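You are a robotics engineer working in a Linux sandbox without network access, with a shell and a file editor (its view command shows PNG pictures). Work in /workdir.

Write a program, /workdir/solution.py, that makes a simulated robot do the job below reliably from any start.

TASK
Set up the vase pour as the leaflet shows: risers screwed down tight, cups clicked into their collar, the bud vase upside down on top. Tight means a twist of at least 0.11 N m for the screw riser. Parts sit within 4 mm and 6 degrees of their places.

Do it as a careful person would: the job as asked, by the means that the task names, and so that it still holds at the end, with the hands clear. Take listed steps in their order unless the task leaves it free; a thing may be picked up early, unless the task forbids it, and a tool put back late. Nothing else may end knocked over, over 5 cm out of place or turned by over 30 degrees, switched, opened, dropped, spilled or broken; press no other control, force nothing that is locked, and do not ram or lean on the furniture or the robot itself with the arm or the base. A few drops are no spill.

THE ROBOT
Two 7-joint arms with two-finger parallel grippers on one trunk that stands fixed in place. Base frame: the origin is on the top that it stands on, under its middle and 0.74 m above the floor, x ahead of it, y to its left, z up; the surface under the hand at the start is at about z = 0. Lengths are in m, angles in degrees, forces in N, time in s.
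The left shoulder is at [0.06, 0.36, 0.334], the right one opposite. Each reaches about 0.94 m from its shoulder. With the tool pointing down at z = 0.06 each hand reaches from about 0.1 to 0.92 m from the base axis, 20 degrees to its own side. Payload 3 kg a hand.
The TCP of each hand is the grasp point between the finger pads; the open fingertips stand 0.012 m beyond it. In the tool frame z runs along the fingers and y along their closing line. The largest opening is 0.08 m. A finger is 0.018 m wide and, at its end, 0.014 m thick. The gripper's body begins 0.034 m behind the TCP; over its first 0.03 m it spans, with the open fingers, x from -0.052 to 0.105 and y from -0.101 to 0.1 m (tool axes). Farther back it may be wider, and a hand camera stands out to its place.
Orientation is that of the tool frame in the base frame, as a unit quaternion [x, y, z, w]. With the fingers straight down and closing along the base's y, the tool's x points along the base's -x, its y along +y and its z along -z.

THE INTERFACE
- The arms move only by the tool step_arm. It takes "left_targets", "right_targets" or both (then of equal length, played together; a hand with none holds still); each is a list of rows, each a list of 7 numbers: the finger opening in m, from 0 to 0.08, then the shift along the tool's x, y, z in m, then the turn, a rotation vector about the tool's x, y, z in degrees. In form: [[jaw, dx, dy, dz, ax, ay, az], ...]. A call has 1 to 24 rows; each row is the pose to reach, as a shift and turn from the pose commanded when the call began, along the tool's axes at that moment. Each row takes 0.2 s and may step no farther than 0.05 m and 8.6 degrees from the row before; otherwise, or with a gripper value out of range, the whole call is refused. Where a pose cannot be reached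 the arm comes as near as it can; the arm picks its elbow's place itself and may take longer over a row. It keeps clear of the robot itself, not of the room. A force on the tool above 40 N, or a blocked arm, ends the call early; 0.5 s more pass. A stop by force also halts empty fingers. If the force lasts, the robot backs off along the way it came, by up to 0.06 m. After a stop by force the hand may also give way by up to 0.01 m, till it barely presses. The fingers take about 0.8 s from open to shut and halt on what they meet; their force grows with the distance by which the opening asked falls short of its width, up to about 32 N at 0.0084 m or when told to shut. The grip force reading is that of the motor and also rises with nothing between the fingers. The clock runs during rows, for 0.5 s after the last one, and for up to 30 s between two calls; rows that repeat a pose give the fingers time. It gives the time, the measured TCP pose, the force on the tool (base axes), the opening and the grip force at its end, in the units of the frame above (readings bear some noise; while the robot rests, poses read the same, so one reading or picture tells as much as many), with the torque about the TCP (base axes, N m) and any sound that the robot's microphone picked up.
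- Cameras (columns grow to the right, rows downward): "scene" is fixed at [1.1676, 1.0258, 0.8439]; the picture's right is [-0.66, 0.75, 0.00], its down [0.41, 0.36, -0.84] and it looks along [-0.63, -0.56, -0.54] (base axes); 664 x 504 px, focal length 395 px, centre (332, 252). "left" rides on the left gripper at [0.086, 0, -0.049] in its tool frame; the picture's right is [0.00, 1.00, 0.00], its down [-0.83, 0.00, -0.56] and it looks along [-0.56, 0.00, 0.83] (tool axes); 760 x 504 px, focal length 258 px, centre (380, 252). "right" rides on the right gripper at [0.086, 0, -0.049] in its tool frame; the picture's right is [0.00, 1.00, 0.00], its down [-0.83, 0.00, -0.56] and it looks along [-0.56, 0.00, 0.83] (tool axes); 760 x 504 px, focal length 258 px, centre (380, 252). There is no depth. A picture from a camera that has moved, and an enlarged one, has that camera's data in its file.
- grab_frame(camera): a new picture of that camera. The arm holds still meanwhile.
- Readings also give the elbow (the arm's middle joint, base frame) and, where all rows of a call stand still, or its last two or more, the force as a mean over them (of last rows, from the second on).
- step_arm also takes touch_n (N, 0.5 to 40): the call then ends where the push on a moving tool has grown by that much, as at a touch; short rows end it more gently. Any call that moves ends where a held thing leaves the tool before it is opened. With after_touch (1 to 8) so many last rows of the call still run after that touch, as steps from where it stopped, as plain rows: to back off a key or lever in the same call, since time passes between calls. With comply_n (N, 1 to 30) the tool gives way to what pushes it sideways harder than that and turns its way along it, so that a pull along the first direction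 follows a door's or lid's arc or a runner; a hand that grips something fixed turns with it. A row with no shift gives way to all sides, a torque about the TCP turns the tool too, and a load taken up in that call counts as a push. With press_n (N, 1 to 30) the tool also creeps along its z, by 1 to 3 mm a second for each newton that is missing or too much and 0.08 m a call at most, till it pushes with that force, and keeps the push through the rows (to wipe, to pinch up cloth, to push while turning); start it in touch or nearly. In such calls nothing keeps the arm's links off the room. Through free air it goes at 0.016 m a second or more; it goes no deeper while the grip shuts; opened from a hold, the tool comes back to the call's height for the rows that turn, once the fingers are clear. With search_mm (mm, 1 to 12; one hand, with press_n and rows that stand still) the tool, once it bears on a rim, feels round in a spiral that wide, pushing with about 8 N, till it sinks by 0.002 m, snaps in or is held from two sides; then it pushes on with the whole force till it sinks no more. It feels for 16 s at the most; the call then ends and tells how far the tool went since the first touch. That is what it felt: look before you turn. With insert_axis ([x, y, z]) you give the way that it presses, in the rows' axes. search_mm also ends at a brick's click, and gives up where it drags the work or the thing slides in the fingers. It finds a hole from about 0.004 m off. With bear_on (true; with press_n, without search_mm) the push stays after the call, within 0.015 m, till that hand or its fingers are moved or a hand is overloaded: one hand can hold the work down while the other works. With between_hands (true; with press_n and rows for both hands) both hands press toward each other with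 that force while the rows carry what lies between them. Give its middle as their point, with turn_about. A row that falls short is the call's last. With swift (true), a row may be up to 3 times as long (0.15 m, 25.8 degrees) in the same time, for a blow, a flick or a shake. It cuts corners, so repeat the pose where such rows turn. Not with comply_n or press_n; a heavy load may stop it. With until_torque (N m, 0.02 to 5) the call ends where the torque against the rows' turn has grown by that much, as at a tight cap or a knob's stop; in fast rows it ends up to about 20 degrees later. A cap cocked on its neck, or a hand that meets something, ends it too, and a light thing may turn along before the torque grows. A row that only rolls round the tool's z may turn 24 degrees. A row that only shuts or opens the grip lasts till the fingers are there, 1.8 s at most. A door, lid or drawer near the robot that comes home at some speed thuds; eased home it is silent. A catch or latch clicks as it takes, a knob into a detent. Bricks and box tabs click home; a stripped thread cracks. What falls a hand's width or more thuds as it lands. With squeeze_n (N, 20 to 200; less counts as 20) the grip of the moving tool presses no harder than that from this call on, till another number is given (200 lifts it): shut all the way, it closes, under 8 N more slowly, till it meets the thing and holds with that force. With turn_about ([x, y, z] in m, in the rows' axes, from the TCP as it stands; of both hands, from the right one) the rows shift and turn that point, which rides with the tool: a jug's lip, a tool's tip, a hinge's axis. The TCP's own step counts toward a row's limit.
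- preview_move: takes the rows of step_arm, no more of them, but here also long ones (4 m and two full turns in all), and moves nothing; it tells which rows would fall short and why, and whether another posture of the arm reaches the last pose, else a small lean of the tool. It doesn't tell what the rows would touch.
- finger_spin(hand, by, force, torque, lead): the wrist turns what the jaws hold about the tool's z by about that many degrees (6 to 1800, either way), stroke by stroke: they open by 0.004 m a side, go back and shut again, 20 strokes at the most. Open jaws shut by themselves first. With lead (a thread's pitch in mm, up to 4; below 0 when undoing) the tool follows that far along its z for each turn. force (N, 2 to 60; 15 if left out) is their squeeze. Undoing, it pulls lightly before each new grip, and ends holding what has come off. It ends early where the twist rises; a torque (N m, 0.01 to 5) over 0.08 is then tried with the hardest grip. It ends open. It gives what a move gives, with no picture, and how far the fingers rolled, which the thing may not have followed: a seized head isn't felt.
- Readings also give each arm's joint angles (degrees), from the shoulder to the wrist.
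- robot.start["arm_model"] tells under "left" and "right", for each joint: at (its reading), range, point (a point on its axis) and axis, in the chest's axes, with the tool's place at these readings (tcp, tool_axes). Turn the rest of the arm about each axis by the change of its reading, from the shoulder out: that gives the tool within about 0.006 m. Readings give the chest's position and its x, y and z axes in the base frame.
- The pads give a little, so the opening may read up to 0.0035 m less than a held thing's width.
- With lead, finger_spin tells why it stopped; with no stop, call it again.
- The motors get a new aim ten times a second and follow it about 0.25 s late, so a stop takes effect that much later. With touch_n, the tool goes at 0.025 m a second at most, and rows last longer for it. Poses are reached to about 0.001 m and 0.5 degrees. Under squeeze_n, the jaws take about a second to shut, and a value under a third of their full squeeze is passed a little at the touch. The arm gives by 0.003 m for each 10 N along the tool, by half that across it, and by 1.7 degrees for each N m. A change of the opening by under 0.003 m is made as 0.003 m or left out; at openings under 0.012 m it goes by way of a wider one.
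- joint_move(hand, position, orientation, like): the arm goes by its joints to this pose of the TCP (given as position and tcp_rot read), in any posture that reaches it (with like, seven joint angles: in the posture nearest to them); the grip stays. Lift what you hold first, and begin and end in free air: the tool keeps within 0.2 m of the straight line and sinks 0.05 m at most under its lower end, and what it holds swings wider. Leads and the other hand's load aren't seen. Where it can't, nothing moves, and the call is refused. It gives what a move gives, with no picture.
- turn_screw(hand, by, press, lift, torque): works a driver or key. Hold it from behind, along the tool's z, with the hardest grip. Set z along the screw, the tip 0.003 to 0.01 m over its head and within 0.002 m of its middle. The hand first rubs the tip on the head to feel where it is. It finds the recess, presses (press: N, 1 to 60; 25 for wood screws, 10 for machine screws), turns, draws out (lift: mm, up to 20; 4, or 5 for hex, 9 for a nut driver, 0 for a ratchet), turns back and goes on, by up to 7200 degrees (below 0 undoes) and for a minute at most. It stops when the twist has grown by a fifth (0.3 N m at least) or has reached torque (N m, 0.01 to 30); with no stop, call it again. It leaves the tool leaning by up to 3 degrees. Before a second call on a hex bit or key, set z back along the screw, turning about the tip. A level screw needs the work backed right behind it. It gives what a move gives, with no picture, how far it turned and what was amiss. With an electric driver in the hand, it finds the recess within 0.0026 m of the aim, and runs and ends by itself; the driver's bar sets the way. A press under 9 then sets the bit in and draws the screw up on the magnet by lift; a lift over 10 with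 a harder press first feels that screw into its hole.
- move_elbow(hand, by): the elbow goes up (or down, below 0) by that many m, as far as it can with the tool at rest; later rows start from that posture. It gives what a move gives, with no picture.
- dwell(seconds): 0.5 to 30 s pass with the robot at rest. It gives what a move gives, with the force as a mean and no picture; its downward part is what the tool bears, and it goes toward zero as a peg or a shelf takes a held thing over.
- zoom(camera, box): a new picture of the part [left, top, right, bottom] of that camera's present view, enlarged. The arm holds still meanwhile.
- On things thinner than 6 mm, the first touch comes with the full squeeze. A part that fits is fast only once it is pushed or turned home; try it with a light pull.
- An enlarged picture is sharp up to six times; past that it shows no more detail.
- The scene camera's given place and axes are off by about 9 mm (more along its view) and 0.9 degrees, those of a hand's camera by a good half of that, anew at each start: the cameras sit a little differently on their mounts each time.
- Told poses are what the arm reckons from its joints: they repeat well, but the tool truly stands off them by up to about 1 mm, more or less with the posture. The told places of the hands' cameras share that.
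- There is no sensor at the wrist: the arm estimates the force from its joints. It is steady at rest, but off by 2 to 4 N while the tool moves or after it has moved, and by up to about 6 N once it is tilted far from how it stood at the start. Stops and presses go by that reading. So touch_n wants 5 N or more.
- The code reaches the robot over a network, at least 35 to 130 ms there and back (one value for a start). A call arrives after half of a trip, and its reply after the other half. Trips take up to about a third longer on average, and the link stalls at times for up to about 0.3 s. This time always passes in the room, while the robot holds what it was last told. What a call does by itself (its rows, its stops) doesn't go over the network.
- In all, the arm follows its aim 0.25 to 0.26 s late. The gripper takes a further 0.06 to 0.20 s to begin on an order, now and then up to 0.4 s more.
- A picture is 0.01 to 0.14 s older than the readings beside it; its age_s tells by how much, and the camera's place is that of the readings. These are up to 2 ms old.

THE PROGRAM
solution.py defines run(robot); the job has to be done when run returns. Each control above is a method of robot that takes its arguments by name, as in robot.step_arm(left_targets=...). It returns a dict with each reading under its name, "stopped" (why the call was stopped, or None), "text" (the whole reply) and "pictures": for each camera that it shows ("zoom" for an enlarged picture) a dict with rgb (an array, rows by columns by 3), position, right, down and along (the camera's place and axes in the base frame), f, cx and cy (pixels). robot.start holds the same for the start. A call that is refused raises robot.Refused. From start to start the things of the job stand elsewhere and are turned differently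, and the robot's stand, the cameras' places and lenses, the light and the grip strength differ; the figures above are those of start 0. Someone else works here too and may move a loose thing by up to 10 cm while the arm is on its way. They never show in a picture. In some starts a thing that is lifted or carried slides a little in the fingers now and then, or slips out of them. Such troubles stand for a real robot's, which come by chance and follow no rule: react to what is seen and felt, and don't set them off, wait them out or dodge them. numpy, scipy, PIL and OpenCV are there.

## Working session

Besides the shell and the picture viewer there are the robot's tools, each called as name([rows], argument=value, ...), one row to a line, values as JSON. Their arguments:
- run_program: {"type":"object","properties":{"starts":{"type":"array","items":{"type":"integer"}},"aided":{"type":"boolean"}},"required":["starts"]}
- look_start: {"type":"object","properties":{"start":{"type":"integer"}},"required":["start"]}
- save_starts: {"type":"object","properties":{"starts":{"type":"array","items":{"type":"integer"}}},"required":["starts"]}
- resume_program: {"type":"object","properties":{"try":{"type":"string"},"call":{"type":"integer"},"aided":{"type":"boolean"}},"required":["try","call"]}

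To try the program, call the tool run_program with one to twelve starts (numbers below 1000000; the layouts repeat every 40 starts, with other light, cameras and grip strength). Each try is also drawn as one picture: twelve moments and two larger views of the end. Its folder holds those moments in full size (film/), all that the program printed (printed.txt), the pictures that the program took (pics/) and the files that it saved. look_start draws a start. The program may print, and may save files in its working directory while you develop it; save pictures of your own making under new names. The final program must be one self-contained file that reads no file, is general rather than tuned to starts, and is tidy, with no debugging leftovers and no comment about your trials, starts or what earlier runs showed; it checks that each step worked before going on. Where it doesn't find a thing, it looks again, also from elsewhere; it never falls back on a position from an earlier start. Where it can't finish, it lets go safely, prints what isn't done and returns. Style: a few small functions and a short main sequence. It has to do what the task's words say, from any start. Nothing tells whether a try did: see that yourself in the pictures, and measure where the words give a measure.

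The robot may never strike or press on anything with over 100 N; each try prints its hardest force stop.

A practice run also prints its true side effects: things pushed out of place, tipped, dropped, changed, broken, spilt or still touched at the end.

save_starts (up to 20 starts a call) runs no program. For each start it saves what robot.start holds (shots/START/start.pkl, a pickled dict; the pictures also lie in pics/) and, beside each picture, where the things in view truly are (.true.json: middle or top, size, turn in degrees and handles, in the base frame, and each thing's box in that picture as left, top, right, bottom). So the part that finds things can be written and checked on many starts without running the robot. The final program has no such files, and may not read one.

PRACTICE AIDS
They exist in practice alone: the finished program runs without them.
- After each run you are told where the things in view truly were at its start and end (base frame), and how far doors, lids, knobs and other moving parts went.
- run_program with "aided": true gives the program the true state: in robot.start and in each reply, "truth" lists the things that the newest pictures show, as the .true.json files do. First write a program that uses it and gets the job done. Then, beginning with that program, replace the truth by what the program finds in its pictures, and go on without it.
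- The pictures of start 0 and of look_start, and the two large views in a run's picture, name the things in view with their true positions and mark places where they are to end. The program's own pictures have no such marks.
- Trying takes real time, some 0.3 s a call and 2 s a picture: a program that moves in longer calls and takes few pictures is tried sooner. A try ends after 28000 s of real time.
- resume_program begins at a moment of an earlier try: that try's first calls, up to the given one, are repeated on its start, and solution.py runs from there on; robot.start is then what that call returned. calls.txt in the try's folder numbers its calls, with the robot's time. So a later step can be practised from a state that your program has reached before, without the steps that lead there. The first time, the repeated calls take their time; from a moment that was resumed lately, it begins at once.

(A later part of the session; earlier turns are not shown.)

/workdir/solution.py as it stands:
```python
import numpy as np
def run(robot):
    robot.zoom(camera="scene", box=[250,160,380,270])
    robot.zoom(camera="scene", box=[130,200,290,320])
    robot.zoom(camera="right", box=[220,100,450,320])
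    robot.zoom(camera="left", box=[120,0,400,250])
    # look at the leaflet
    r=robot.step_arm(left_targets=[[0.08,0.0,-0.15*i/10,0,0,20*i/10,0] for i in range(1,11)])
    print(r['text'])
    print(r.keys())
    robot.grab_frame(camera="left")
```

View /workdir/runs/002_start0/pics/001_zoom.png

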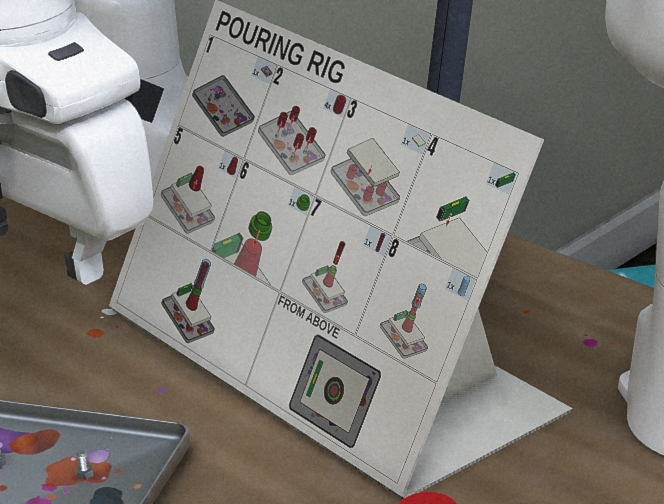

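View /workdir/runs/002_start0/pics/003_zoom.png

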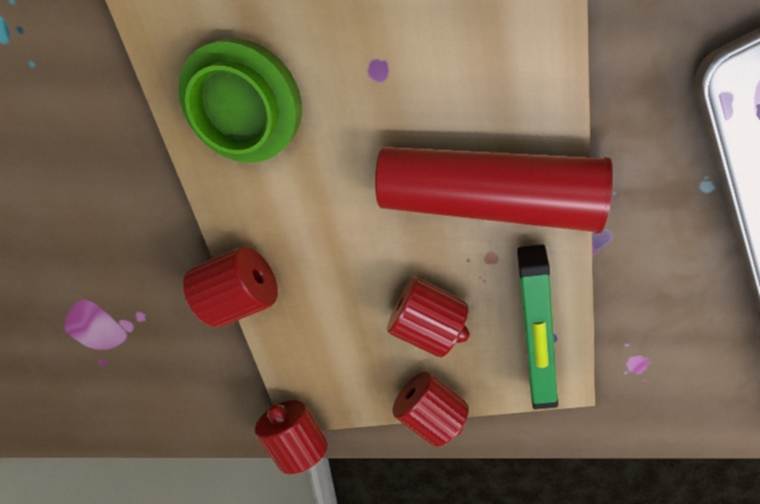

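View /workdir/runs/002_start0/pics/006_left.png

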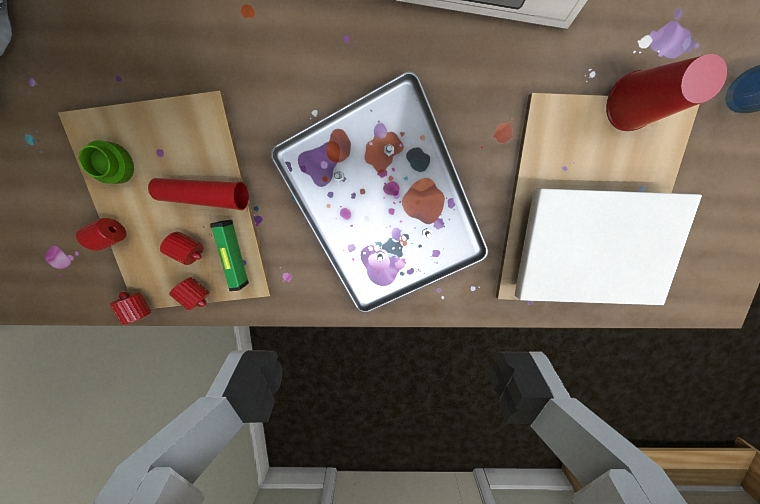

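View /workdir/runs/002_start0/film.png

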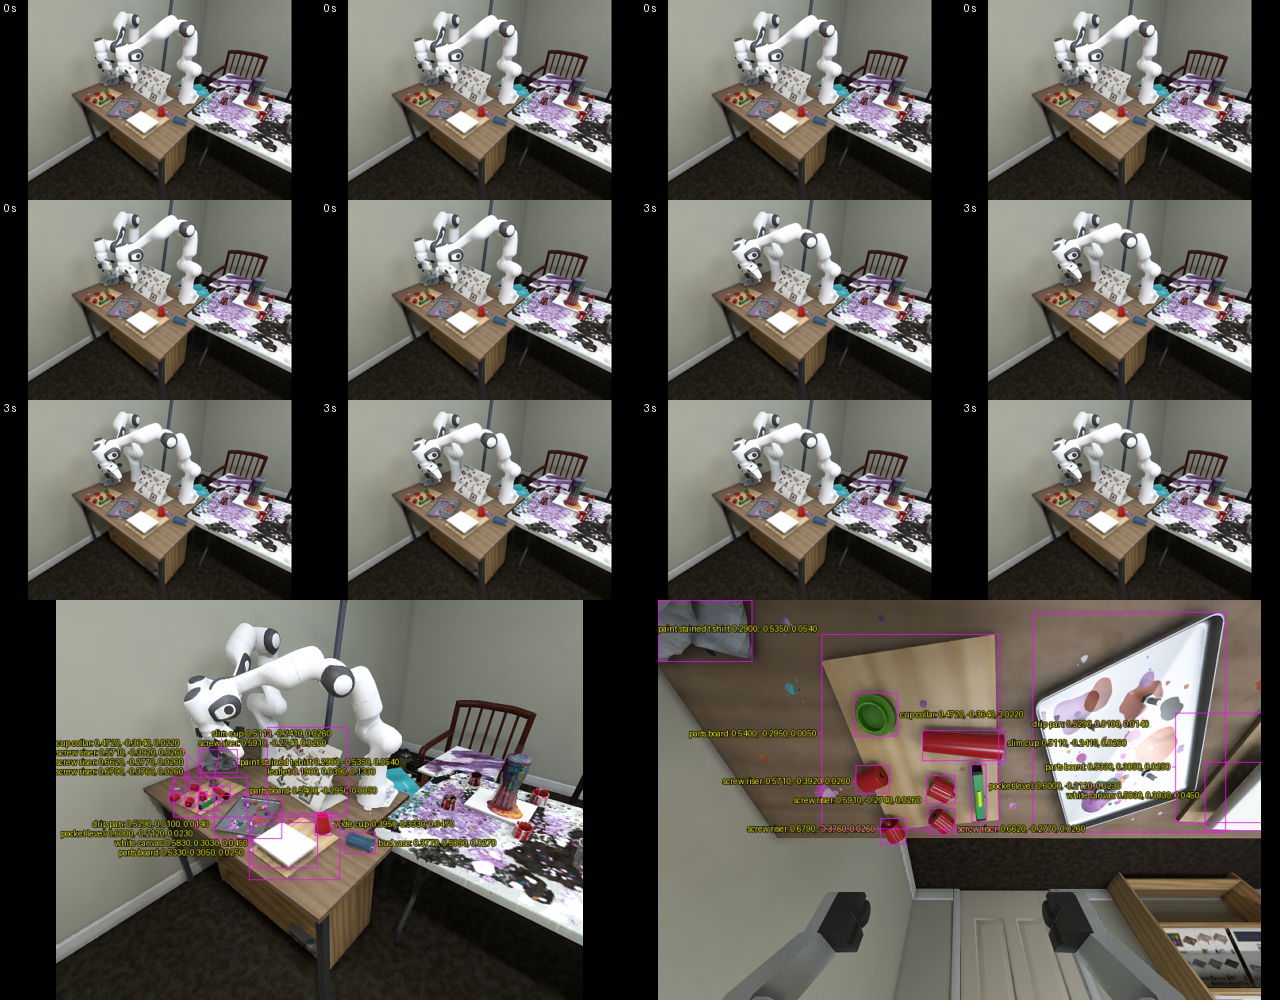

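```bash
cd /workdir; cat > lib0.py <<'E'
import numpy as np, pickle
from scipy.spatial.transform import Rotation as Rot
def unit(v):
    v=np.asarray(v,float); return v/np.linalg.norm(v)
def frame(z,x):
    z=unit(z); x=np.asarray(x,float); x=unit(x-z*(x@z)); return np.column_stack([x,np.cross(z,x),z])
CAM_P=np.array([0.086,0,-0.049]); CAM_A=unit([-0.5625,0,0.8269])
CAM_R=np.column_stack([[0,1,0],np.cross(CAM_A,[0,1,0]),CAM_A])
class Arm:
    def __init__(s,robot,side):
        s.robot=robot; s.side=side; s.jaw=0.08; s.take(robot.start); s.p=s.mp.copy(); s.R=s.mR.copy()
    def take(s,r):
        s.r=r; s.mp=np.array(r[s.side+'_position']); s.mR=Rot.from_quat(r[s.side+'_tcp_rot']).as_matrix()
        s.w=r[s.side+'_width']; s.f=np.array(r[s.side+'_force']); s.q=np.array(r[s.side+'_joint angles'])
    def go(s,p=None,R=None,jaw=None,step=0.04,turn=8.0,hold=0,**kw):
        p=s.p if p is None else np.asarray(p,float); R=s.R if R is None else R
        if jaw is not None: s.jaw=jaw
        p0,R0=s.p.copy(),s.R.copy()
        rv=Rot.from_matrix(R0.T@R).as_rotvec()
        n=max(1,int(np.ceil(max(np.linalg.norm(p-p0)/step,np.degrees(np.linalg.norm(rv))/turn))))
        poses=[(p0+(p-p0)*i/n,R0@Rot.from_rotvec(rv*i/n).as_matrix()) for i in range(1,n+1)]+[(p,R)]*hold
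        for k in range(0,len(poses),24):
            ch=poses[k:k+24]
            rows=[[s.jaw,*map(float,s.R.T@(a-s.p)),*map(float,Rot.from_matrix(s.R.T@b).as_rotvec(degrees=True))] for a,b in ch]
            r=s.robot.step_arm(**{s.side+'_targets':rows},**kw); s.take(r)
            s.p,s.R=ch[-1]
            if r['stopped'] or np.linalg.norm(s.mp-s.p)>0.01:
                print('stopped',r['stopped'],s.mp,s.p); s.p,s.R=s.mp.copy(),s.mR.copy(); break
        return r
    def look(s,eye,at,right):
        a=unit(np.asarray(at,float)-eye); r=np.asarray(right,float); r=unit(r-a*(r@a))
        R=np.column_stack([r,np.cross(a,r),a])@CAM_R.T
        return s.go(np.asarray(eye)-R@CAM_P,R)
    def pic(s):
        return s.robot.grab_frame(camera=s.side)['pictures'][s.side]
    def zoom(s,box):
        return s.robot.zoom(camera=s.side,box=[int(b) for b in box])['pictures']['zoom']
def project(pic,P):
    d=np.asarray(P,float)-pic['position']; z=d@np.array(pic['along'])
    return np.stack([pic['cx']+pic['f']*(d@np.array(pic['right']))/z,pic['cy']+pic['f']*(d@np.array(pic['down']))/z],-1)
E
cat lib0.py > solution.py; cat >> solution.py <<'E'
def run(robot):
    L=Arm(robot,'left')
    L.go([0.55,0.1,0.35],frame([0,0,-1],[0,-1,0]))
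    print(L.r['text'])
    L.go([0.45,0.05,0.3],frame([0,0,-1],[1,-0.1,0]))
    print(L.r['text'])
    L.look(np.array([0.50,0.03,0.27]),[0.19,0.03,0.13],[0,-1,0])
    print(L.r['text'])
    p=L.pic()
    for b in ([220,130,540,342],[220,130,380,236],[380,130,540,236],[220,236,380,342],[380,236,540,342]):
        L.zoom(b)
E
python3 - <<'E'
import json
for s in range(20):
    th={}
    for c in ('scene','left','right'):
        for t in json.load(open(f'/workdir/shots/{s}/pics/000_{c}.true.json'))['things']:
            th[(t['name'],tuple(t['centre']))]=t
    print('== start',s)
    for k in sorted(th):
        t=th[k]
        if 'shirt' in t['name']: continue
        print('  ',t['name'].ljust(13),t['centre'],t.get('size'),t.get('yaw'),t.get('tilt'),t.get('foot_top_z'), [x for x in t if x not in('name','centre','size','yaw','tilt','foot_top_z','box')] or '')
E
```

```text
== start 0
   bud vase      [0.377, 0.509, 0.027] [0.058, 0.058, 0.104] -168.0 88 [-0.016, 0.069] 
   cup collar    [0.472, -0.364, 0.022] [0.056, 0.056, 0.025] 97.0 0 [0.009, 0.034] 
   drip pan      [0.529, 0.01, 0.014] [0.27, 0.215, 0.028] -153.0 0 [0.0, 0.028] 
   parts board   [0.533, 0.305, 0.025] [0.22, 0.29, 0.049] 88.0 0 [0.0, 0.049] 
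   parts board   [0.54, -0.295, 0.005] [0.22, 0.29, 0.009] 97.0 0 [0.0, 0.009] 
   pocket level  [0.6, -0.212, 0.023] [0.1, 0.016, 0.028] -173.0 0 [0.009, 0.037] 
   screw riser   [0.571, -0.392, 0.026] [0.036, 0.034, 0.045] 23.0 90 [0.009, 0.043] 
   screw riser   [0.591, -0.274, 0.026] [0.036, 0.034, 0.045] 149.0 90 [0.009, 0.043] 
   screw riser   [0.662, -0.277, 0.026] [0.036, 0.034, 0.045] 133.0 90 [0.009, 0.043] 
   screw riser   [0.679, -0.376, 0.026] [0.036, 0.034, 0.045] -74.0 90 [0.009, 0.043] 
   slim cup      [0.511, -0.241, 0.026] [0.038, 0.036, 0.115] 176.0 89 [0.006, 0.045] 
   white canvas  [0.583, 0.303, 0.045] [0.203, 0.152, 0.017] 88.0 0 [0.036, 0.053] 
   wide cup      [0.395, 0.333, 0.047] [0.07, 0.07, 0.075] -55.0 0 [0.009, 0.084] 
== start 1
   bud vase      [0.334, 0.379, 0.061] [0.058, 0.058, 0.104] 11.0 0 [0.009, 0.113] 
   cup collar    [0.454, -0.391, 0.021] [0.056, 0.056, 0.025] -75.0 19 [-0.001, 0.042] 
   drip pan      [0.457, 0.027, 0.014] [0.27, 0.215, 0.028] -167.0 0 [0.0, 0.028] 
   leaflet       [0.163, -0.047, 0.133] [0.42, 0.193, 0.265] 88.0 0 [0.0, 0.265] 
   parts board   [0.447, 0.346, 0.025] [0.22, 0.29, 0.049] 88.0 0 [0.0, 0.049] 
   parts board   [0.478, -0.27, 0.005] [0.22, 0.29, 0.009] 101.0 0 [0.0, 0.009] 
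   pocket level  [0.532, -0.183, 0.023] [0.1, 0.016, 0.028] -169.0 0 [0.009, 0.037] 
   screw riser   [0.418, -0.185, 0.026] [0.036, 0.034, 0.045] 2.0 90 [0.009, 0.043] 
   screw riser   [0.526, -0.332, 0.032] [0.036, 0.034, 0.045] 101.0 0 [0.009, 0.054] 
   screw riser   [0.585, -0.244, 0.032] [0.036, 0.034, 0.045] 101.0 0 [0.009, 0.054] 
   screw riser   [0.592, -0.302, 0.026] [0.036, 0.034, 0.045] 114.0 90 [0.009, 0.043] 
   slim cup      [0.438, -0.266, 0.026] [0.038, 0.036, 0.115] 77.0 89 [0.006, 0.045] 
   white canvas  [0.497, 0.344, 0.045] [0.203, 0.152, 0.017] 88.0 0 [0.036, 0.053] 
   wide cup      [0.356, 0.268, 0.047] [0.07, 0.07, 0.075] -174.0 0 [0.009, 0.084] 
== start 2
   bud vase      [0.369, 0.304, 0.052] [0.058, 0.058, 0.104] -143.0 0 [0.0, 0.104] 
   cup collar    [0.535, -0.243, 0.022] [0.056, 0.056, 0.025] 6.0 0 [0.009, 0.034] 
   drip pan      [0.572, 0.057, 0.014] [0.27, 0.215, 0.028] 4.0 0 [0.0, 0.028] 
   leaflet       [0.258, 0.022, 0.133] [0.42, 0.193, 0.265] 101.0 0 [0.0, 0.265] 
   parts board   [0.584, 0.351, 0.025] [0.22, 0.29, 0.049] 89.0 0 [0.0, 0.049] 
   parts board   [0.595, -0.213, 0.005] [0.22, 0.29, 0.009] 95.0 0 [0.0, 0.009] 
   pocket level  [0.626, -0.174, 0.023] [0.1, 0.016, 0.028] 77.0 0 [0.009, 0.037] 
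   screw riser   [0.524, -0.317, 0.026] [0.036, 0.034, 0.045] 95.0 90 [0.009, 0.043] 
   screw riser   [0.636, -0.279, 0.032] [0.036, 0.034, 0.045] 95.0 0 [0.009, 0.054] 
   screw riser   [0.694, -0.245, 0.026] [0.036, 0.034, 0.045] -149.0 90 [0.009, 0.043] 
   screw riser   [0.699, -0.173, 0.026] [0.036, 0.034, 0.045] -135.0 90 [0.009, 0.043] 
   slim cup      [0.511, -0.18, 0.067] [0.038, 0.036, 0.115] 95.0 0 [0.009, 0.124] 
   white canvas  [0.634, 0.35, 0.045] [0.203, 0.152, 0.017] 89.0 0 [0.036, 0.053] 
   wide cup      [0.485, 0.415, 0.047] [0.07, 0.07, 0.075] -171.0 0 [0.009, 0.084] 
== start 3
   bud vase      [0.332, 0.343, 0.028] [0.058, 0.058, 0.104] -166.0 88 [-0.003, 0.058] 
   cup collar    [0.534, -0.309, 0.022] [0.056, 0.056, 0.025] 96.0 0 [0.009, 0.034] 
   drip pan      [0.56, 0.06, 0.014] [0.27, 0.215, 0.028] 90.0 0 [0.0, 0.028] 
   leaflet       [0.267, -0.043, 0.133] [0.42, 0.193, 0.265] 80.0 0 [0.0, 0.265] 
   parts board   [0.575, 0.355, 0.025] [0.22, 0.29, 0.049] 89.0 0 [0.0, 0.049] 
   parts board   [0.601, -0.241, 0.005] [0.22, 0.29, 0.009] 96.0 0 [0.0, 0.009] 
   pocket level  [0.703, -0.217, 0.023] [0.1, 0.016, 0.028] 128.0 0 [0.009, 0.037] 
   screw riser   [0.562, -0.228, 0.026] [0.036, 0.034, 0.045] 45.0 90 [0.009, 0.043] 
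   screw riser   [0.624, -0.244, 0.026] [0.036, 0.034, 0.045] -103.0 90 [0.009, 0.043] 
   screw riser   [0.648, -0.109, 0.021] [0.036, 0.034, 0.045] 173.0 111 [-0.004, 0.046] 
   screw riser   [0.7, -0.315, 0.026] [0.036, 0.034, 0.045] 8.0 90 [0.009, 0.043] 
   slim cup      [0.55, -0.143, 0.026] [0.038, 0.036, 0.115] 47.0 89 [0.006, 0.045] 
   white canvas  [0.625, 0.354, 0.045] [0.203, 0.152, 0.017] 89.0 0 [0.036, 0.053] 
   wide cup      [0.458, 0.293, 0.047] [0.07, 0.07, 0.075] 174.0 0 [0.009, 0.084] 
== start 4
   bud vase      [0.455, 0.306, 0.061] [0.058, 0.058, 0.104] -67.0 0 [0.009, 0.113] 
   cup collar    [0.671, -0.13, 0.022] [0.056, 0.056, 0.025] 17.0 0 [0.009, 0.034] 
   drip pan      [0.546, 0.072, 0.014] [0.27, 0.215, 0.028] 94.0 0 [0.0, 0.028] 
   leaflet       [0.237, 0.014, 0.133] [0.42, 0.193, 0.265] 95.0 0 [0.0, 0.265] 
   parts board   [0.583, -0.241, 0.005] [0.22, 0.29, 0.009] 106.0 0 [0.0, 0.009] 
   parts board   [0.589, 0.383, 0.025] [0.22, 0.29, 0.049] 93.0 0 [0.0, 0.049] 
   pocket level  [0.694, -0.209, 0.023] [0.1, 0.016, 0.028] 18.0 0 [0.009, 0.037] 
   screw riser   [0.56, -0.235, 0.026] [0.036, 0.034, 0.045] 163.0 90 [0.009, 0.043] 
   screw riser   [0.598, -0.089, 0.017] [0.036, 0.034, 0.045] -72.0 90 [-0.005, 0.04] 
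   screw riser   [0.634, -0.303, 0.026] [0.036, 0.034, 0.045] 149.0 90 [0.009, 0.043] 
   screw riser   [0.695, -0.283, 0.026] [0.036, 0.034, 0.045] 120.0 90 [0.009, 0.043] 
   slim cup      [0.539, -0.164, 0.026] [0.038, 0.036, 0.115] -123.0 89 [0.006, 0.045] 
   white canvas  [0.639, 0.385, 0.045] [0.203, 0.152, 0.017] 93.0 0 [0.036, 0.053] 
   wide cup      [0.377, 0.446, 0.038] [0.07, 0.07, 0.075] 143.0 0 [0.0, 0.075] 
== start 5
   bud vase      [0.439, 0.352, 0.061] [0.058, 0.058, 0.104] 91.0 0 [0.009, 0.113] 
   cup collar    [0.49, -0.343, 0.022] [0.056, 0.056, 0.025] -53.0 0 [0.009, 0.034] 
   drip pan      [0.547, -0.01, 0.014] [0.27, 0.215, 0.028] -15.0 0 [0.0, 0.028] 
   leaflet       [0.207, -0.09, 0.133] [0.42, 0.193, 0.265] 85.0 0 [0.0, 0.265] 
   parts board   [0.53, -0.28, 0.005] [0.22, 0.29, 0.009] 90.0 0 [0.0, 0.009] 
   parts board   [0.535, 0.309, 0.025] [0.22, 0.29, 0.049] 91.0 0 [0.0, 0.049] 
   pocket level  [0.6, -0.205, 0.023] [0.1, 0.016, 0.028] -180.0 0 [0.009, 0.037] 
   screw riser   [0.593, -0.481, 0.017] [0.036, 0.034, 0.045] 72.0 90 [-0.005, 0.04] 
   screw riser   [0.633, -0.328, 0.026] [0.036, 0.034, 0.045] -87.0 90 [0.009, 0.043] 
   screw riser   [0.671, -0.275, 0.026] [0.036, 0.034, 0.045] 86.0 90 [0.009, 0.043] 
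   screw riser   [0.689, -0.372, 0.023] [0.036, 0.034, 0.045] -97.0 74 [0.0, 0.046] 
   slim cup      [0.499, -0.237, 0.026] [0.038, 0.036, 0.115] -24.0 89 [0.006, 0.045] 
   white canvas  [0.585, 0.31, 0.045] [0.203, 0.152, 0.017] 91.0 0 [0.036, 0.053] 
   wide cup      [0.329, 0.37, 0.038] [0.07, 0.07, 0.075] -90.0 0 [0.0, 0.075] 
== start 6
   bud vase      [0.363, 0.297, 0.028] [0.058, 0.058, 0.104] 100.0 88 [-0.015, 0.07] 
   cup collar    [0.566, -0.417, 0.022] [0.056, 0.056, 0.025] -4.0 0 [0.009, 0.034] 
   drip pan      [0.571, -0.049, 0.014] [0.27, 0.215, 0.028] -6.0 0 [0.0, 0.028] 
   leaflet       [0.242, -0.034, 0.133] [0.42, 0.193, 0.265] 109.0 0 [0.0, 0.265] 
   parts board   [0.588, -0.333, 0.005] [0.22, 0.29, 0.009] 75.0 0 [0.0, 0.009] 
   parts board   [0.596, 0.254, 0.025] [0.22, 0.29, 0.049] 100.0 0 [0.0, 0.049] 
   pocket level  [0.557, -0.222, 0.023] [0.1, 0.016, 0.028] -23.0 0 [0.009, 0.037] 
   screw riser   [0.626, -0.308, 0.026] [0.036, 0.034, 0.045] -175.0 90 [0.009, 0.043] 
   screw riser   [0.658, -0.394, 0.026] [0.036, 0.034, 0.045] 165.0 90 [0.009, 0.043] 
   screw riser   [0.697, -0.255, 0.026] [0.036, 0.034, 0.045] -147.0 90 [0.009, 0.043] 
   screw riser   [0.698, -0.336, 0.026] [0.036, 0.034, 0.045] 131.0 90 [0.009, 0.043] 
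   slim cup      [0.55, -0.277, 0.026] [0.038, 0.036, 0.115] 49.0 89 [0.006, 0.045] 
   white canvas  [0.646, 0.263, 0.045] [0.203, 0.152, 0.017] 100.0 0 [0.036, 0.053] 
   wide cup      [0.483, 0.173, 0.047] [0.07, 0.07, 0.075] 154.0 0 [0.009, 0.084] 
== start 7
   bud vase      [0.493, 0.301, 0.061] [0.058, 0.058, 0.104] 6.0 0 [0.009, 0.113] 
   cup collar    [0.502, -0.295, 0.022] [0.056, 0.056, 0.025] -33.0 0 [0.009, 0.034] 
   drip pan      [0.592, 0.062, 0.014] [0.27, 0.215, 0.028] -24.0 0 [0.0, 0.028] 
   leaflet       [0.278, 0.089, 0.133] [0.42, 0.193, 0.265] 90.0 0 [0.0, 0.265] 
   parts board   [0.556, -0.23, 0.005] [0.22, 0.29, 0.009] 86.0 0 [0.0, 0.009] 
   parts board   [0.583, 0.35, 0.025] [0.22, 0.29, 0.049] 91.0 0 [0.0, 0.049] 
   pocket level  [0.679, -0.212, 0.023] [0.1, 0.016, 0.028] -50.0 0 [0.009, 0.037] 
   screw riser   [0.54, -0.134, 0.026] [0.036, 0.034, 0.045] -163.0 90 [0.009, 0.043] 
   screw riser   [0.612, -0.284, 0.026] [0.036, 0.034, 0.045] -150.0 90 [0.009, 0.043] 
   screw riser   [0.693, -0.29, 0.026] [0.036, 0.034, 0.045] -170.0 90 [0.009, 0.043] 
   screw riser   [0.734, -0.357, 0.017] [0.036, 0.034, 0.045] 77.0 90 [0.0, 0.034] 
   slim cup      [0.559, -0.221, 0.026] [0.038, 0.036, 0.115] -122.0 89 [0.006, 0.045] 
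   white canvas  [0.633, 0.35, 0.045] [0.203, 0.152, 0.017] 91.0 0 [0.036, 0.053] 
   wide cup      [0.382, 0.379, 0.038] [0.07, 0.07, 0.075] -105.0 0 [0.0, 0.075] 
== start 8
   bud vase      [0.372, 0.362, 0.052] [0.058, 0.058, 0.104] 1.0 0 [0.0, 0.104] 
   cup collar    [0.497, -0.249, 0.022] [0.056, 0.056, 0.025] -99.0 0 [0.009, 0.034] 
   drip pan      [0.571, 0.059, 0.014] [0.27, 0.215, 0.028] 4.0 0 [0.0, 0.028] 
   leaflet       [0.292, 0.103, 0.133] [0.42, 0.193, 0.265] 90.0 0 [0.0, 0.265] 
   parts board   [0.579, -0.246, 0.005] [0.22, 0.29, 0.009] 76.0 0 [0.0, 0.009] 
   parts board   [0.598, 0.334, 0.025] [0.22, 0.29, 0.049] 80.0 0 [0.0, 0.049] 
   pocket level  [0.665, -0.19, 0.023] [0.1, 0.016, 0.028] 166.0 0 [0.009, 0.037] 
   screw riser   [0.552, -0.135, 0.026] [0.036, 0.034, 0.045] 12.0 90 [0.009, 0.043] 
   screw riser   [0.572, -0.254, 0.026] [0.036, 0.034, 0.045] 153.0 90 [0.009, 0.043] 
   screw riser   [0.717, -0.126, 0.017] [0.036, 0.034, 0.045] 70.0 90 [0.0, 0.034] 
   screw riser   [0.749, -0.324, 0.017] [0.036, 0.034, 0.045] -24.0 90 [-0.005, 0.04] 
   slim cup      [0.548, -0.309, 0.026] [0.038, 0.036, 0.115] 82.0 89 [0.006, 0.045] 
   white canvas  [0.648, 0.325, 0.045] [0.203, 0.152, 0.017] 80.0 0 [0.036, 0.053] 
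   wide cup      [0.488, 0.256, 0.047] [0.07, 0.07, 0.075] -96.0 0 [0.009, 0.084] 
== start 9
   bud vase      [0.478, 0.24, 0.061] [0.058, 0.058, 0.104] -143.0 0 [0.009, 0.113] 
   cup collar    [0.51, -0.349, 0.021] [0.056, 0.056, 0.025] 14.0 19 [-0.002, 0.044] 
   drip pan      [0.596, 0.05, 0.014] [0.27, 0.215, 0.028] -5.0 0 [0.0, 0.028] 
   leaflet       [0.256, 0.11, 0.133] [0.42, 0.193, 0.265] 88.0 0 [0.0, 0.265] 
   parts board   [0.565, -0.232, 0.005] [0.22, 0.29, 0.009] 93.0 0 [0.0, 0.009] 
   parts board   [0.585, 0.351, 0.025] [0.22, 0.29, 0.049] 92.0 0 [0.0, 0.049] 
   pocket level  [0.698, -0.162, 0.023] [0.1, 0.016, 0.028] 14.0 0 [0.009, 0.037] 
   screw riser   [0.621, -0.314, 0.026] [0.036, 0.034, 0.045] -91.0 90 [0.009, 0.043] 
   screw riser   [0.622, -0.104, 0.022] [0.036, 0.034, 0.045] 165.0 112 [-0.005, 0.048] 
   screw riser   [0.64, -0.243, 0.026] [0.036, 0.034, 0.045] -51.0 90 [0.009, 0.043] 
   screw riser   [0.679, -0.296, 0.032] [0.036, 0.034, 0.045] 93.0 0 [0.009, 0.054] 
   slim cup      [0.516, -0.225, 0.026] [0.038, 0.036, 0.115] 28.0 89 [0.006, 0.045] 
   white canvas  [0.635, 0.353, 0.045] [0.203, 0.152, 0.017] 92.0 0 [0.036, 0.053] 
   wide cup      [0.464, 0.488, 0.042] [0.07, 0.07, 0.075] -1.0 9 [0.0, 0.085] 
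== start 10
   bud vase      [0.389, 0.351, 0.061] [0.058, 0.058, 0.104] -120.0 0 [0.009, 0.113] 
   cup collar    [0.484, -0.342, 0.022] [0.056, 0.056, 0.025] 55.0 0 [0.009, 0.034] 
   drip pan      [0.501, 0.023, 0.014] [0.27, 0.215, 0.028] -14.0 0 [0.0, 0.028] 
   leaflet       [0.186, 0.032, 0.133] [0.42, 0.193, 0.265] 97.0 0 [0.0, 0.265] 
   parts board   [0.532, 0.31, 0.025] [0.22, 0.29, 0.049] 90.0 0 [0.0, 0.049] 
   parts board   [0.537, -0.288, 0.005] [0.22, 0.29, 0.009] 89.0 0 [0.0, 0.009] 
   pocket level  [0.608, -0.214, 0.023] [0.1, 0.016, 0.028] 179.0 0 [0.009, 0.037] 
   screw riser   [0.567, -0.375, 0.026] [0.036, 0.034, 0.045] -88.0 90 [0.009, 0.043] 
   screw riser   [0.594, -0.289, 0.026] [0.036, 0.034, 0.045] -148.0 90 [0.009, 0.043] 
   screw riser   [0.659, -0.398, 0.026] [0.036, 0.034, 0.045] 106.0 90 [0.009, 0.043] 
   screw riser   [0.674, -0.343, 0.026] [0.036, 0.034, 0.045] -66.0 90 [0.009, 0.043] 
   slim cup      [0.463, -0.175, 0.026] [0.038, 0.036, 0.115] 37.0 79 [-0.005, 0.056] 
   white canvas  [0.582, 0.31, 0.045] [0.203, 0.152, 0.017] 90.0 0 [0.036, 0.053] 
   wide cup      [0.427, 0.226, 0.047] [0.07, 0.07, 0.075] -101.0 0 [0.009, 0.084] 
== start 11
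   bud vase      [0.415, 0.348, 0.061] [0.058, 0.058, 0.104] 3.0 0 [0.009, 0.113] 
   cup collar    [0.466, -0.403, 0.022] [0.056, 0.056, 0.025] 94.0 0 [0.009, 0.034] 
   drip pan      [0.504, -0.054, 0.014] [0.27, 0.215, 0.028] 89.0 0 [0.0, 0.028] 
   parts board   [0.502, 0.258, 0.025] [0.22, 0.29, 0.049] 89.0 0 [0.0, 0.049] 
   parts board   [0.537, -0.338, 0.005] [0.22, 0.29, 0.009] 94.0 0 [0.0, 0.009] 
   pocket level  [0.646, -0.266, 0.023] [0.1, 0.016, 0.028] 158.0 0 [0.009, 0.037] 
   screw riser   [0.503, -0.251, 0.026] [0.036, 0.034, 0.045] 75.0 90 [0.009, 0.043] 
   screw riser   [0.515, -0.321, 0.026] [0.036, 0.034, 0.045] -129.0 90 [0.009, 0.043] 
   screw riser   [0.638, -0.346, 0.026] [0.036, 0.034, 0.045] 47.0 90 [0.009, 0.043] 
   screw riser   [0.676, -0.426, 0.026] [0.036, 0.034, 0.045] -138.0 90 [0.009, 0.043] 
   slim cup      [0.453, -0.328, 0.026] [0.038, 0.036, 0.115] 50.0 89 [0.006, 0.045] 
   white canvas  [0.552, 0.257, 0.045] [0.203, 0.152, 0.017] 89.0 0 [0.036, 0.053] 
   wide cup      [0.414, 0.179, 0.047] [0.07, 0.07, 0.075] 76.0 0 [0.009, 0.084] 
== start 12
   bud vase      [0.325, 0.299, 0.052] [0.058, 0.058, 0.104] 157.0 0 [0.0, 0.104] 
   cup collar    [0.509, -0.379, 0.022] [0.056, 0.056, 0.025] 178.0 0 [0.009, 0.034] 
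   drip pan      [0.555, 0.02, 0.014] [0.27, 0.215, 0.028] 87.0 0 [0.0, 0.028] 
   parts board   [0.541, 0.311, 0.025] [0.22, 0.29, 0.049] 93.0 0 [0.0, 0.049] 
   parts board   [0.545, -0.28, 0.005] [0.22, 0.29, 0.009] 93.0 0 [0.0, 0.009] 
   pocket level  [0.682, -0.185, 0.023] [0.1, 0.016, 0.028] -145.0 0 [0.009, 0.037] 
   screw riser   [0.527, -0.212, 0.026] [0.036, 0.034, 0.045] 128.0 90 [0.009, 0.043] 
   screw riser   [0.583, -0.174, 0.026] [0.036, 0.034, 0.045] -39.0 90 [0.009, 0.043] 
   screw riser   [0.6, -0.251, 0.026] [0.036, 0.034, 0.045] -74.0 90 [0.009, 0.043] 
   screw riser   [0.623, -0.333, 0.026] [0.036, 0.034, 0.045] -62.0 90 [0.009, 0.043] 
   slim cup      [0.463, -0.244, 0.067] [0.038, 0.036, 0.115] 93.0 0 [0.009, 0.124] 
   white canvas  [0.591, 0.313, 0.045] [0.203, 0.152, 0.017] 93.0 0 [0.036, 0.053] 
   wide cup      [0.442, 0.268, 0.047] [0.07, 0.07, 0.075] -171.0 0 [0.009, 0.084] 
== start 13
   cup collar    [0.469, -0.345, 0.022] [0.056, 0.056, 0.025] 23.0 0 [0.009, 0.034] 
   drip pan      [0.547, 0.037, 0.014] [0.27, 0.215, 0.028] -168.0 0 [0.0, 0.028] 
   leaflet       [0.183, -0.008, 0.133] [0.42, 0.193, 0.265] 92.0 0 [0.0, 0.265] 
   parts board   [0.494, -0.276, 0.005] [0.22, 0.29, 0.009] 86.0 0 [0.0, 0.009] 
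   parts board   [0.53, 0.3, 0.025] [0.22, 0.29, 0.049] 90.0 0 [0.0, 0.049] 
   pocket level  [0.619, -0.2, 0.023] [0.1, 0.016, 0.028] 57.0 0 [0.009, 0.037] 
   screw riser   [0.455, -0.168, 0.026] [0.036, 0.034, 0.045] 150.0 90 [0.009, 0.043] 
   screw riser   [0.534, -0.205, 0.026] [0.036, 0.034, 0.045] 35.0 90 [0.009, 0.043] 
   screw riser   [0.557, -0.34, 0.026] [0.036, 0.034, 0.045] 8.0 90 [0.009, 0.043] 
   screw riser   [0.622, -0.333, 0.026] [0.036, 0.034, 0.045] 47.0 90 [0.009, 0.043] 
   slim cup      [0.453, -0.262, 0.026] [0.038, 0.036, 0.115] -96.0 89 [0.006, 0.045] 
   white canvas  [0.58, 0.3, 0.045] [0.203, 0.152, 0.017] 90.0 0 [0.036, 0.053] 
   wide cup      [0.435, 0.257, 0.047] [0.07, 0.07, 0.075] -75.0 0 [0.009, 0.084] 
== start 14
   bud vase      [0.479, 0.356, 0.061] [0.058, 0.058, 0.104] -46.0 0 [0.009, 0.113] 
   cup collar    [0.491, -0.413, 0.022] [0.056, 0.056, 0.025] -17.0 0 [0.009, 0.034] 
   drip pan      [0.591, -0.036, 0.014] [0.27, 0.215, 0.028] 0.0 0 [0.0, 0.028] 
   leaflet       [0.26, -0.137, 0.133] [0.42, 0.193, 0.265] 103.0 0 [0.0, 0.265] 
   parts board   [0.58, -0.33, 0.005] [0.22, 0.29, 0.009] 90.0 0 [0.0, 0.009] 
   parts board   [0.588, 0.251, 0.025] [0.22, 0.29, 0.049] 91.0 0 [0.0, 0.049] 
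   pocket level  [0.698, -0.222, 0.023] [0.1, 0.016, 0.028] 157.0 0 [0.009, 0.037] 
   screw riser   [0.534, -0.312, 0.026] [0.036, 0.034, 0.045] -111.0 90 [0.009, 0.043] 
   screw riser   [0.625, -0.367, 0.026] [0.036, 0.034, 0.045] 176.0 90 [0.009, 0.043] 
   screw riser   [0.629, -0.437, 0.026] [0.036, 0.034, 0.045] 125.0 90 [0.009, 0.043] 
   screw riser   [0.631, -0.298, 0.026] [0.036, 0.034, 0.045] 120.0 90 [0.009, 0.043] 
   slim cup      [0.497, -0.221, 0.026] [0.038, 0.036, 0.115] 165.0 89 [0.006, 0.045] 
   white canvas  [0.638, 0.252, 0.045] [0.203, 0.152, 0.017] 91.0 0 [0.036, 0.053] 
   wide cup      [0.448, 0.195, 0.047] [0.07, 0.07, 0.075] -146.0 0 [0.009, 0.084] 
== start 15
   bud vase      [0.486, 0.384, 0.056] [0.058, 0.058, 0.104] 118.0 11 [-0.003, 0.114] 
   cup collar    [0.541, -0.364, 0.022] [0.056, 0.056, 0.025] -76.0 0 [0.009, 0.034] 
   drip pan      [0.555, -0.044, 0.014] [0.27, 0.215, 0.028] 91.0 0 [0.0, 0.028] 
   parts board   [0.595, -0.329, 0.005] [0.22, 0.29, 0.009] 95.0 0 [0.0, 0.009] 
   parts board   [0.597, 0.242, 0.025] [0.22, 0.29, 0.049] 89.0 0 [0.0, 0.049] 
   pocket level  [0.723, -0.236, 0.023] [0.1, 0.016, 0.028] 169.0 0 [0.009, 0.037] 
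   screw riser   [0.52, -0.242, 0.026] [0.036, 0.034, 0.045] 30.0 90 [0.009, 0.043] 
   screw riser   [0.523, -0.438, 0.026] [0.036, 0.034, 0.045] -133.0 90 [0.009, 0.043] 
   screw riser   [0.608, -0.226, 0.026] [0.036, 0.034, 0.045] 8.0 90 [0.009, 0.043] 
   screw riser   [0.704, -0.423, 0.026] [0.036, 0.034, 0.045] -162.0 90 [0.009, 0.043] 
   slim cup      [0.512, -0.296, 0.067] [0.038, 0.036, 0.115] 95.0 0 [0.009, 0.124] 
   white canvas  [0.647, 0.242, 0.045] [0.203, 0.152, 0.017] 89.0 0 [0.036, 0.053] 
   wide cup      [0.434, 0.152, 0.043] [0.07, 0.07, 0.075] 85.0 10 [-0.002, 0.088] 
== start 16
   bud vase      [0.46, 0.404, 0.027] [0.058, 0.058, 0.104] 179.0 89 [-0.01, 0.064] 
   cup collar    [0.508, -0.448, 0.02] [0.056, 0.056, 0.025] 16.0 16 [-0.002, 0.042] 
   drip pan      [0.579, -0.055, 0.014] [0.27, 0.215, 0.028] -9.0 0 [0.0, 0.028] 
   leaflet       [0.249, 0.043, 0.133] [0.42, 0.193, 0.265] 91.0 0 [0.0, 0.265] 
   parts board   [0.58, -0.33, 0.005] [0.22, 0.29, 0.009] 90.0 0 [0.0, 0.009] 
   parts board   [0.601, 0.225, 0.025] [0.22, 0.29, 0.049] 94.0 0 [0.0, 0.049] 
   pocket level  [0.672, -0.277, 0.023] [0.1, 0.016, 0.028] 15.0 0 [0.009, 0.037] 
   screw riser   [0.526, -0.226, 0.026] [0.036, 0.034, 0.045] 60.0 90 [0.009, 0.043] 
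   screw riser   [0.557, -0.319, 0.026] [0.036, 0.034, 0.045] -114.0 90 [0.009, 0.043] 
   screw riser   [0.657, -0.336, 0.026] [0.036, 0.034, 0.045] -88.0 90 [0.009, 0.043] 
   screw riser   [0.762, -0.374, 0.017] [0.036, 0.034, 0.045] -179.0 90 [-0.005, 0.04] 
   slim cup      [0.5, -0.29, 0.067] [0.038, 0.036, 0.115] 90.0 0 [0.009, 0.124] 
   white canvas  [0.651, 0.228, 0.045] [0.203, 0.152, 0.017] 94.0 0 [0.036, 0.053] 
   wide cup      [0.482, 0.195, 0.047] [0.07, 0.07, 0.075] 166.0 0 [0.009, 0.084] 
== start 17
   bud vase      [0.322, 0.279, 0.052] [0.058, 0.058, 0.104] 119.0 0 [0.0, 0.104] 
   cup collar    [0.524, -0.394, 0.022] [0.056, 0.056, 0.025] -122.0 0 [0.009, 0.034] 
   drip pan      [0.508, 0.023, 0.014] [0.27, 0.215, 0.028] 94.0 0 [0.0, 0.028] 
   leaflet       [0.229, -0.027, 0.133] [0.42, 0.193, 0.265] 93.0 0 [0.0, 0.265] 
   parts board   [0.536, 0.305, 0.025] [0.22, 0.29, 0.049] 89.0 0 [0.0, 0.049] 
   parts board   [0.54, -0.279, 0.005] [0.22, 0.29, 0.009] 103.0 0 [0.0, 0.009] 
   pocket level  [0.632, -0.185, 0.023] [0.1, 0.016, 0.028] -161.0 0 [0.009, 0.037] 
   screw riser   [0.504, -0.31, 0.026] [0.036, 0.034, 0.045] 2.0 90 [0.009, 0.043] 
   screw riser   [0.517, -0.184, 0.026] [0.036, 0.034, 0.045] 113.0 90 [0.009, 0.043] 
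   screw riser   [0.521, -0.246, 0.026] [0.036, 0.034, 0.045] 69.0 90 [0.009, 0.043] 
   screw riser   [0.649, -0.274, 0.026] [0.036, 0.034, 0.045] 99.0 90 [0.009, 0.043] 
   slim cup      [0.587, -0.265, 0.026] [0.038, 0.036, 0.115] 143.0 89 [0.006, 0.045] 
   white canvas  [0.586, 0.304, 0.045] [0.203, 0.152, 0.017] 89.0 0 [0.036, 0.053] 
   wide cup      [0.44, 0.251, 0.047] [0.07, 0.07, 0.075] 89.0 0 [0.009, 0.084] 
== start 18
   bud vase      [0.453, 0.392, 0.061] [0.058, 0.058, 0.104] 113.0 0 [0.009, 0.113] 
   cup collar    [0.663, -0.19, 0.022] [0.056, 0.056, 0.025] -94.0 0 [0.009, 0.034] 
   drip pan      [0.556, 0.063, 0.014] [0.27, 0.215, 0.028] -80.0 0 [0.0, 0.028] 
   parts board   [0.555, -0.231, 0.005] [0.22, 0.29, 0.009] 91.0 0 [0.0, 0.009] 
   parts board   [0.591, 0.348, 0.025] [0.22, 0.29, 0.049] 87.0 0 [0.0, 0.049] 
   pocket level  [0.69, -0.282, 0.023] [0.1, 0.016, 0.028] -21.0 0 [0.009, 0.037] 
   screw riser   [0.532, -0.133, 0.026] [0.036, 0.034, 0.045] -30.0 90 [0.009, 0.043] 
   screw riser   [0.548, -0.338, 0.026] [0.036, 0.034, 0.045] -104.0 90 [0.009, 0.043] 
   screw riser   [0.554, -0.279, 0.026] [0.036, 0.034, 0.045] -78.0 90 [0.009, 0.043] 
   screw riser   [0.646, -0.353, 0.023] [0.036, 0.034, 0.045] 175.0 73 [0.0, 0.046] 
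   slim cup      [0.522, -0.215, 0.026] [0.038, 0.036, 0.115] -100.0 89 [0.006, 0.045] 
   white canvas  [0.641, 0.345, 0.045] [0.203, 0.152, 0.017] 87.0 0 [0.036, 0.053] 
   wide cup      [0.493, 0.298, 0.047] [0.07, 0.07, 0.075] 87.0 0 [0.009, 0.084] 
== start 19
   bud vase      [0.256, 0.325, 0.052] [0.058, 0.058, 0.104] 59.0 0 [0.0, 0.104] 
   cup collar    [0.437, -0.439, 0.022] [0.056, 0.056, 0.025] -28.0 0 [0.009, 0.034] 
   drip pan      [0.496, -0.016, 0.014] [0.27, 0.215, 0.028] 93.0 0 [0.0, 0.028] 
   parts board   [0.48, 0.25, 0.025] [0.22, 0.29, 0.049] 90.0 0 [0.0, 0.049] 
   parts board   [0.49, -0.331, 0.005] [0.22, 0.29, 0.009] 90.0 0 [0.0, 0.009] 
   pocket level  [0.626, -0.257, 0.023] [0.1, 0.016, 0.028] 174.0 0 [0.009, 0.037] 
   screw riser   [0.345, -0.166, 0.017] [0.036, 0.034, 0.045] 138.0 90 [-0.005, 0.04] 
   screw riser   [0.416, -0.351, 0.026] [0.036, 0.034, 0.045] -169.0 90 [0.009, 0.043] 
   screw riser   [0.521, -0.296, 0.026] [0.036, 0.034, 0.045] -53.0 90 [0.009, 0.043] 
   screw riser   [0.581, -0.354, 0.026] [0.036, 0.034, 0.045] -132.0 90 [0.009, 0.043] 
   slim cup      [0.614, -0.419, 0.026] [0.038, 0.036, 0.115] -111.0 89 [0.006, 0.045] 
   white canvas  [0.53, 0.25, 0.045] [0.203, 0.152, 0.017] 90.0 0 [0.036, 0.053] 
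   wide cup      [0.341, 0.188, 0.047] [0.07, 0.07, 0.075] -161.0 0 [0.009, 0.084] 
```

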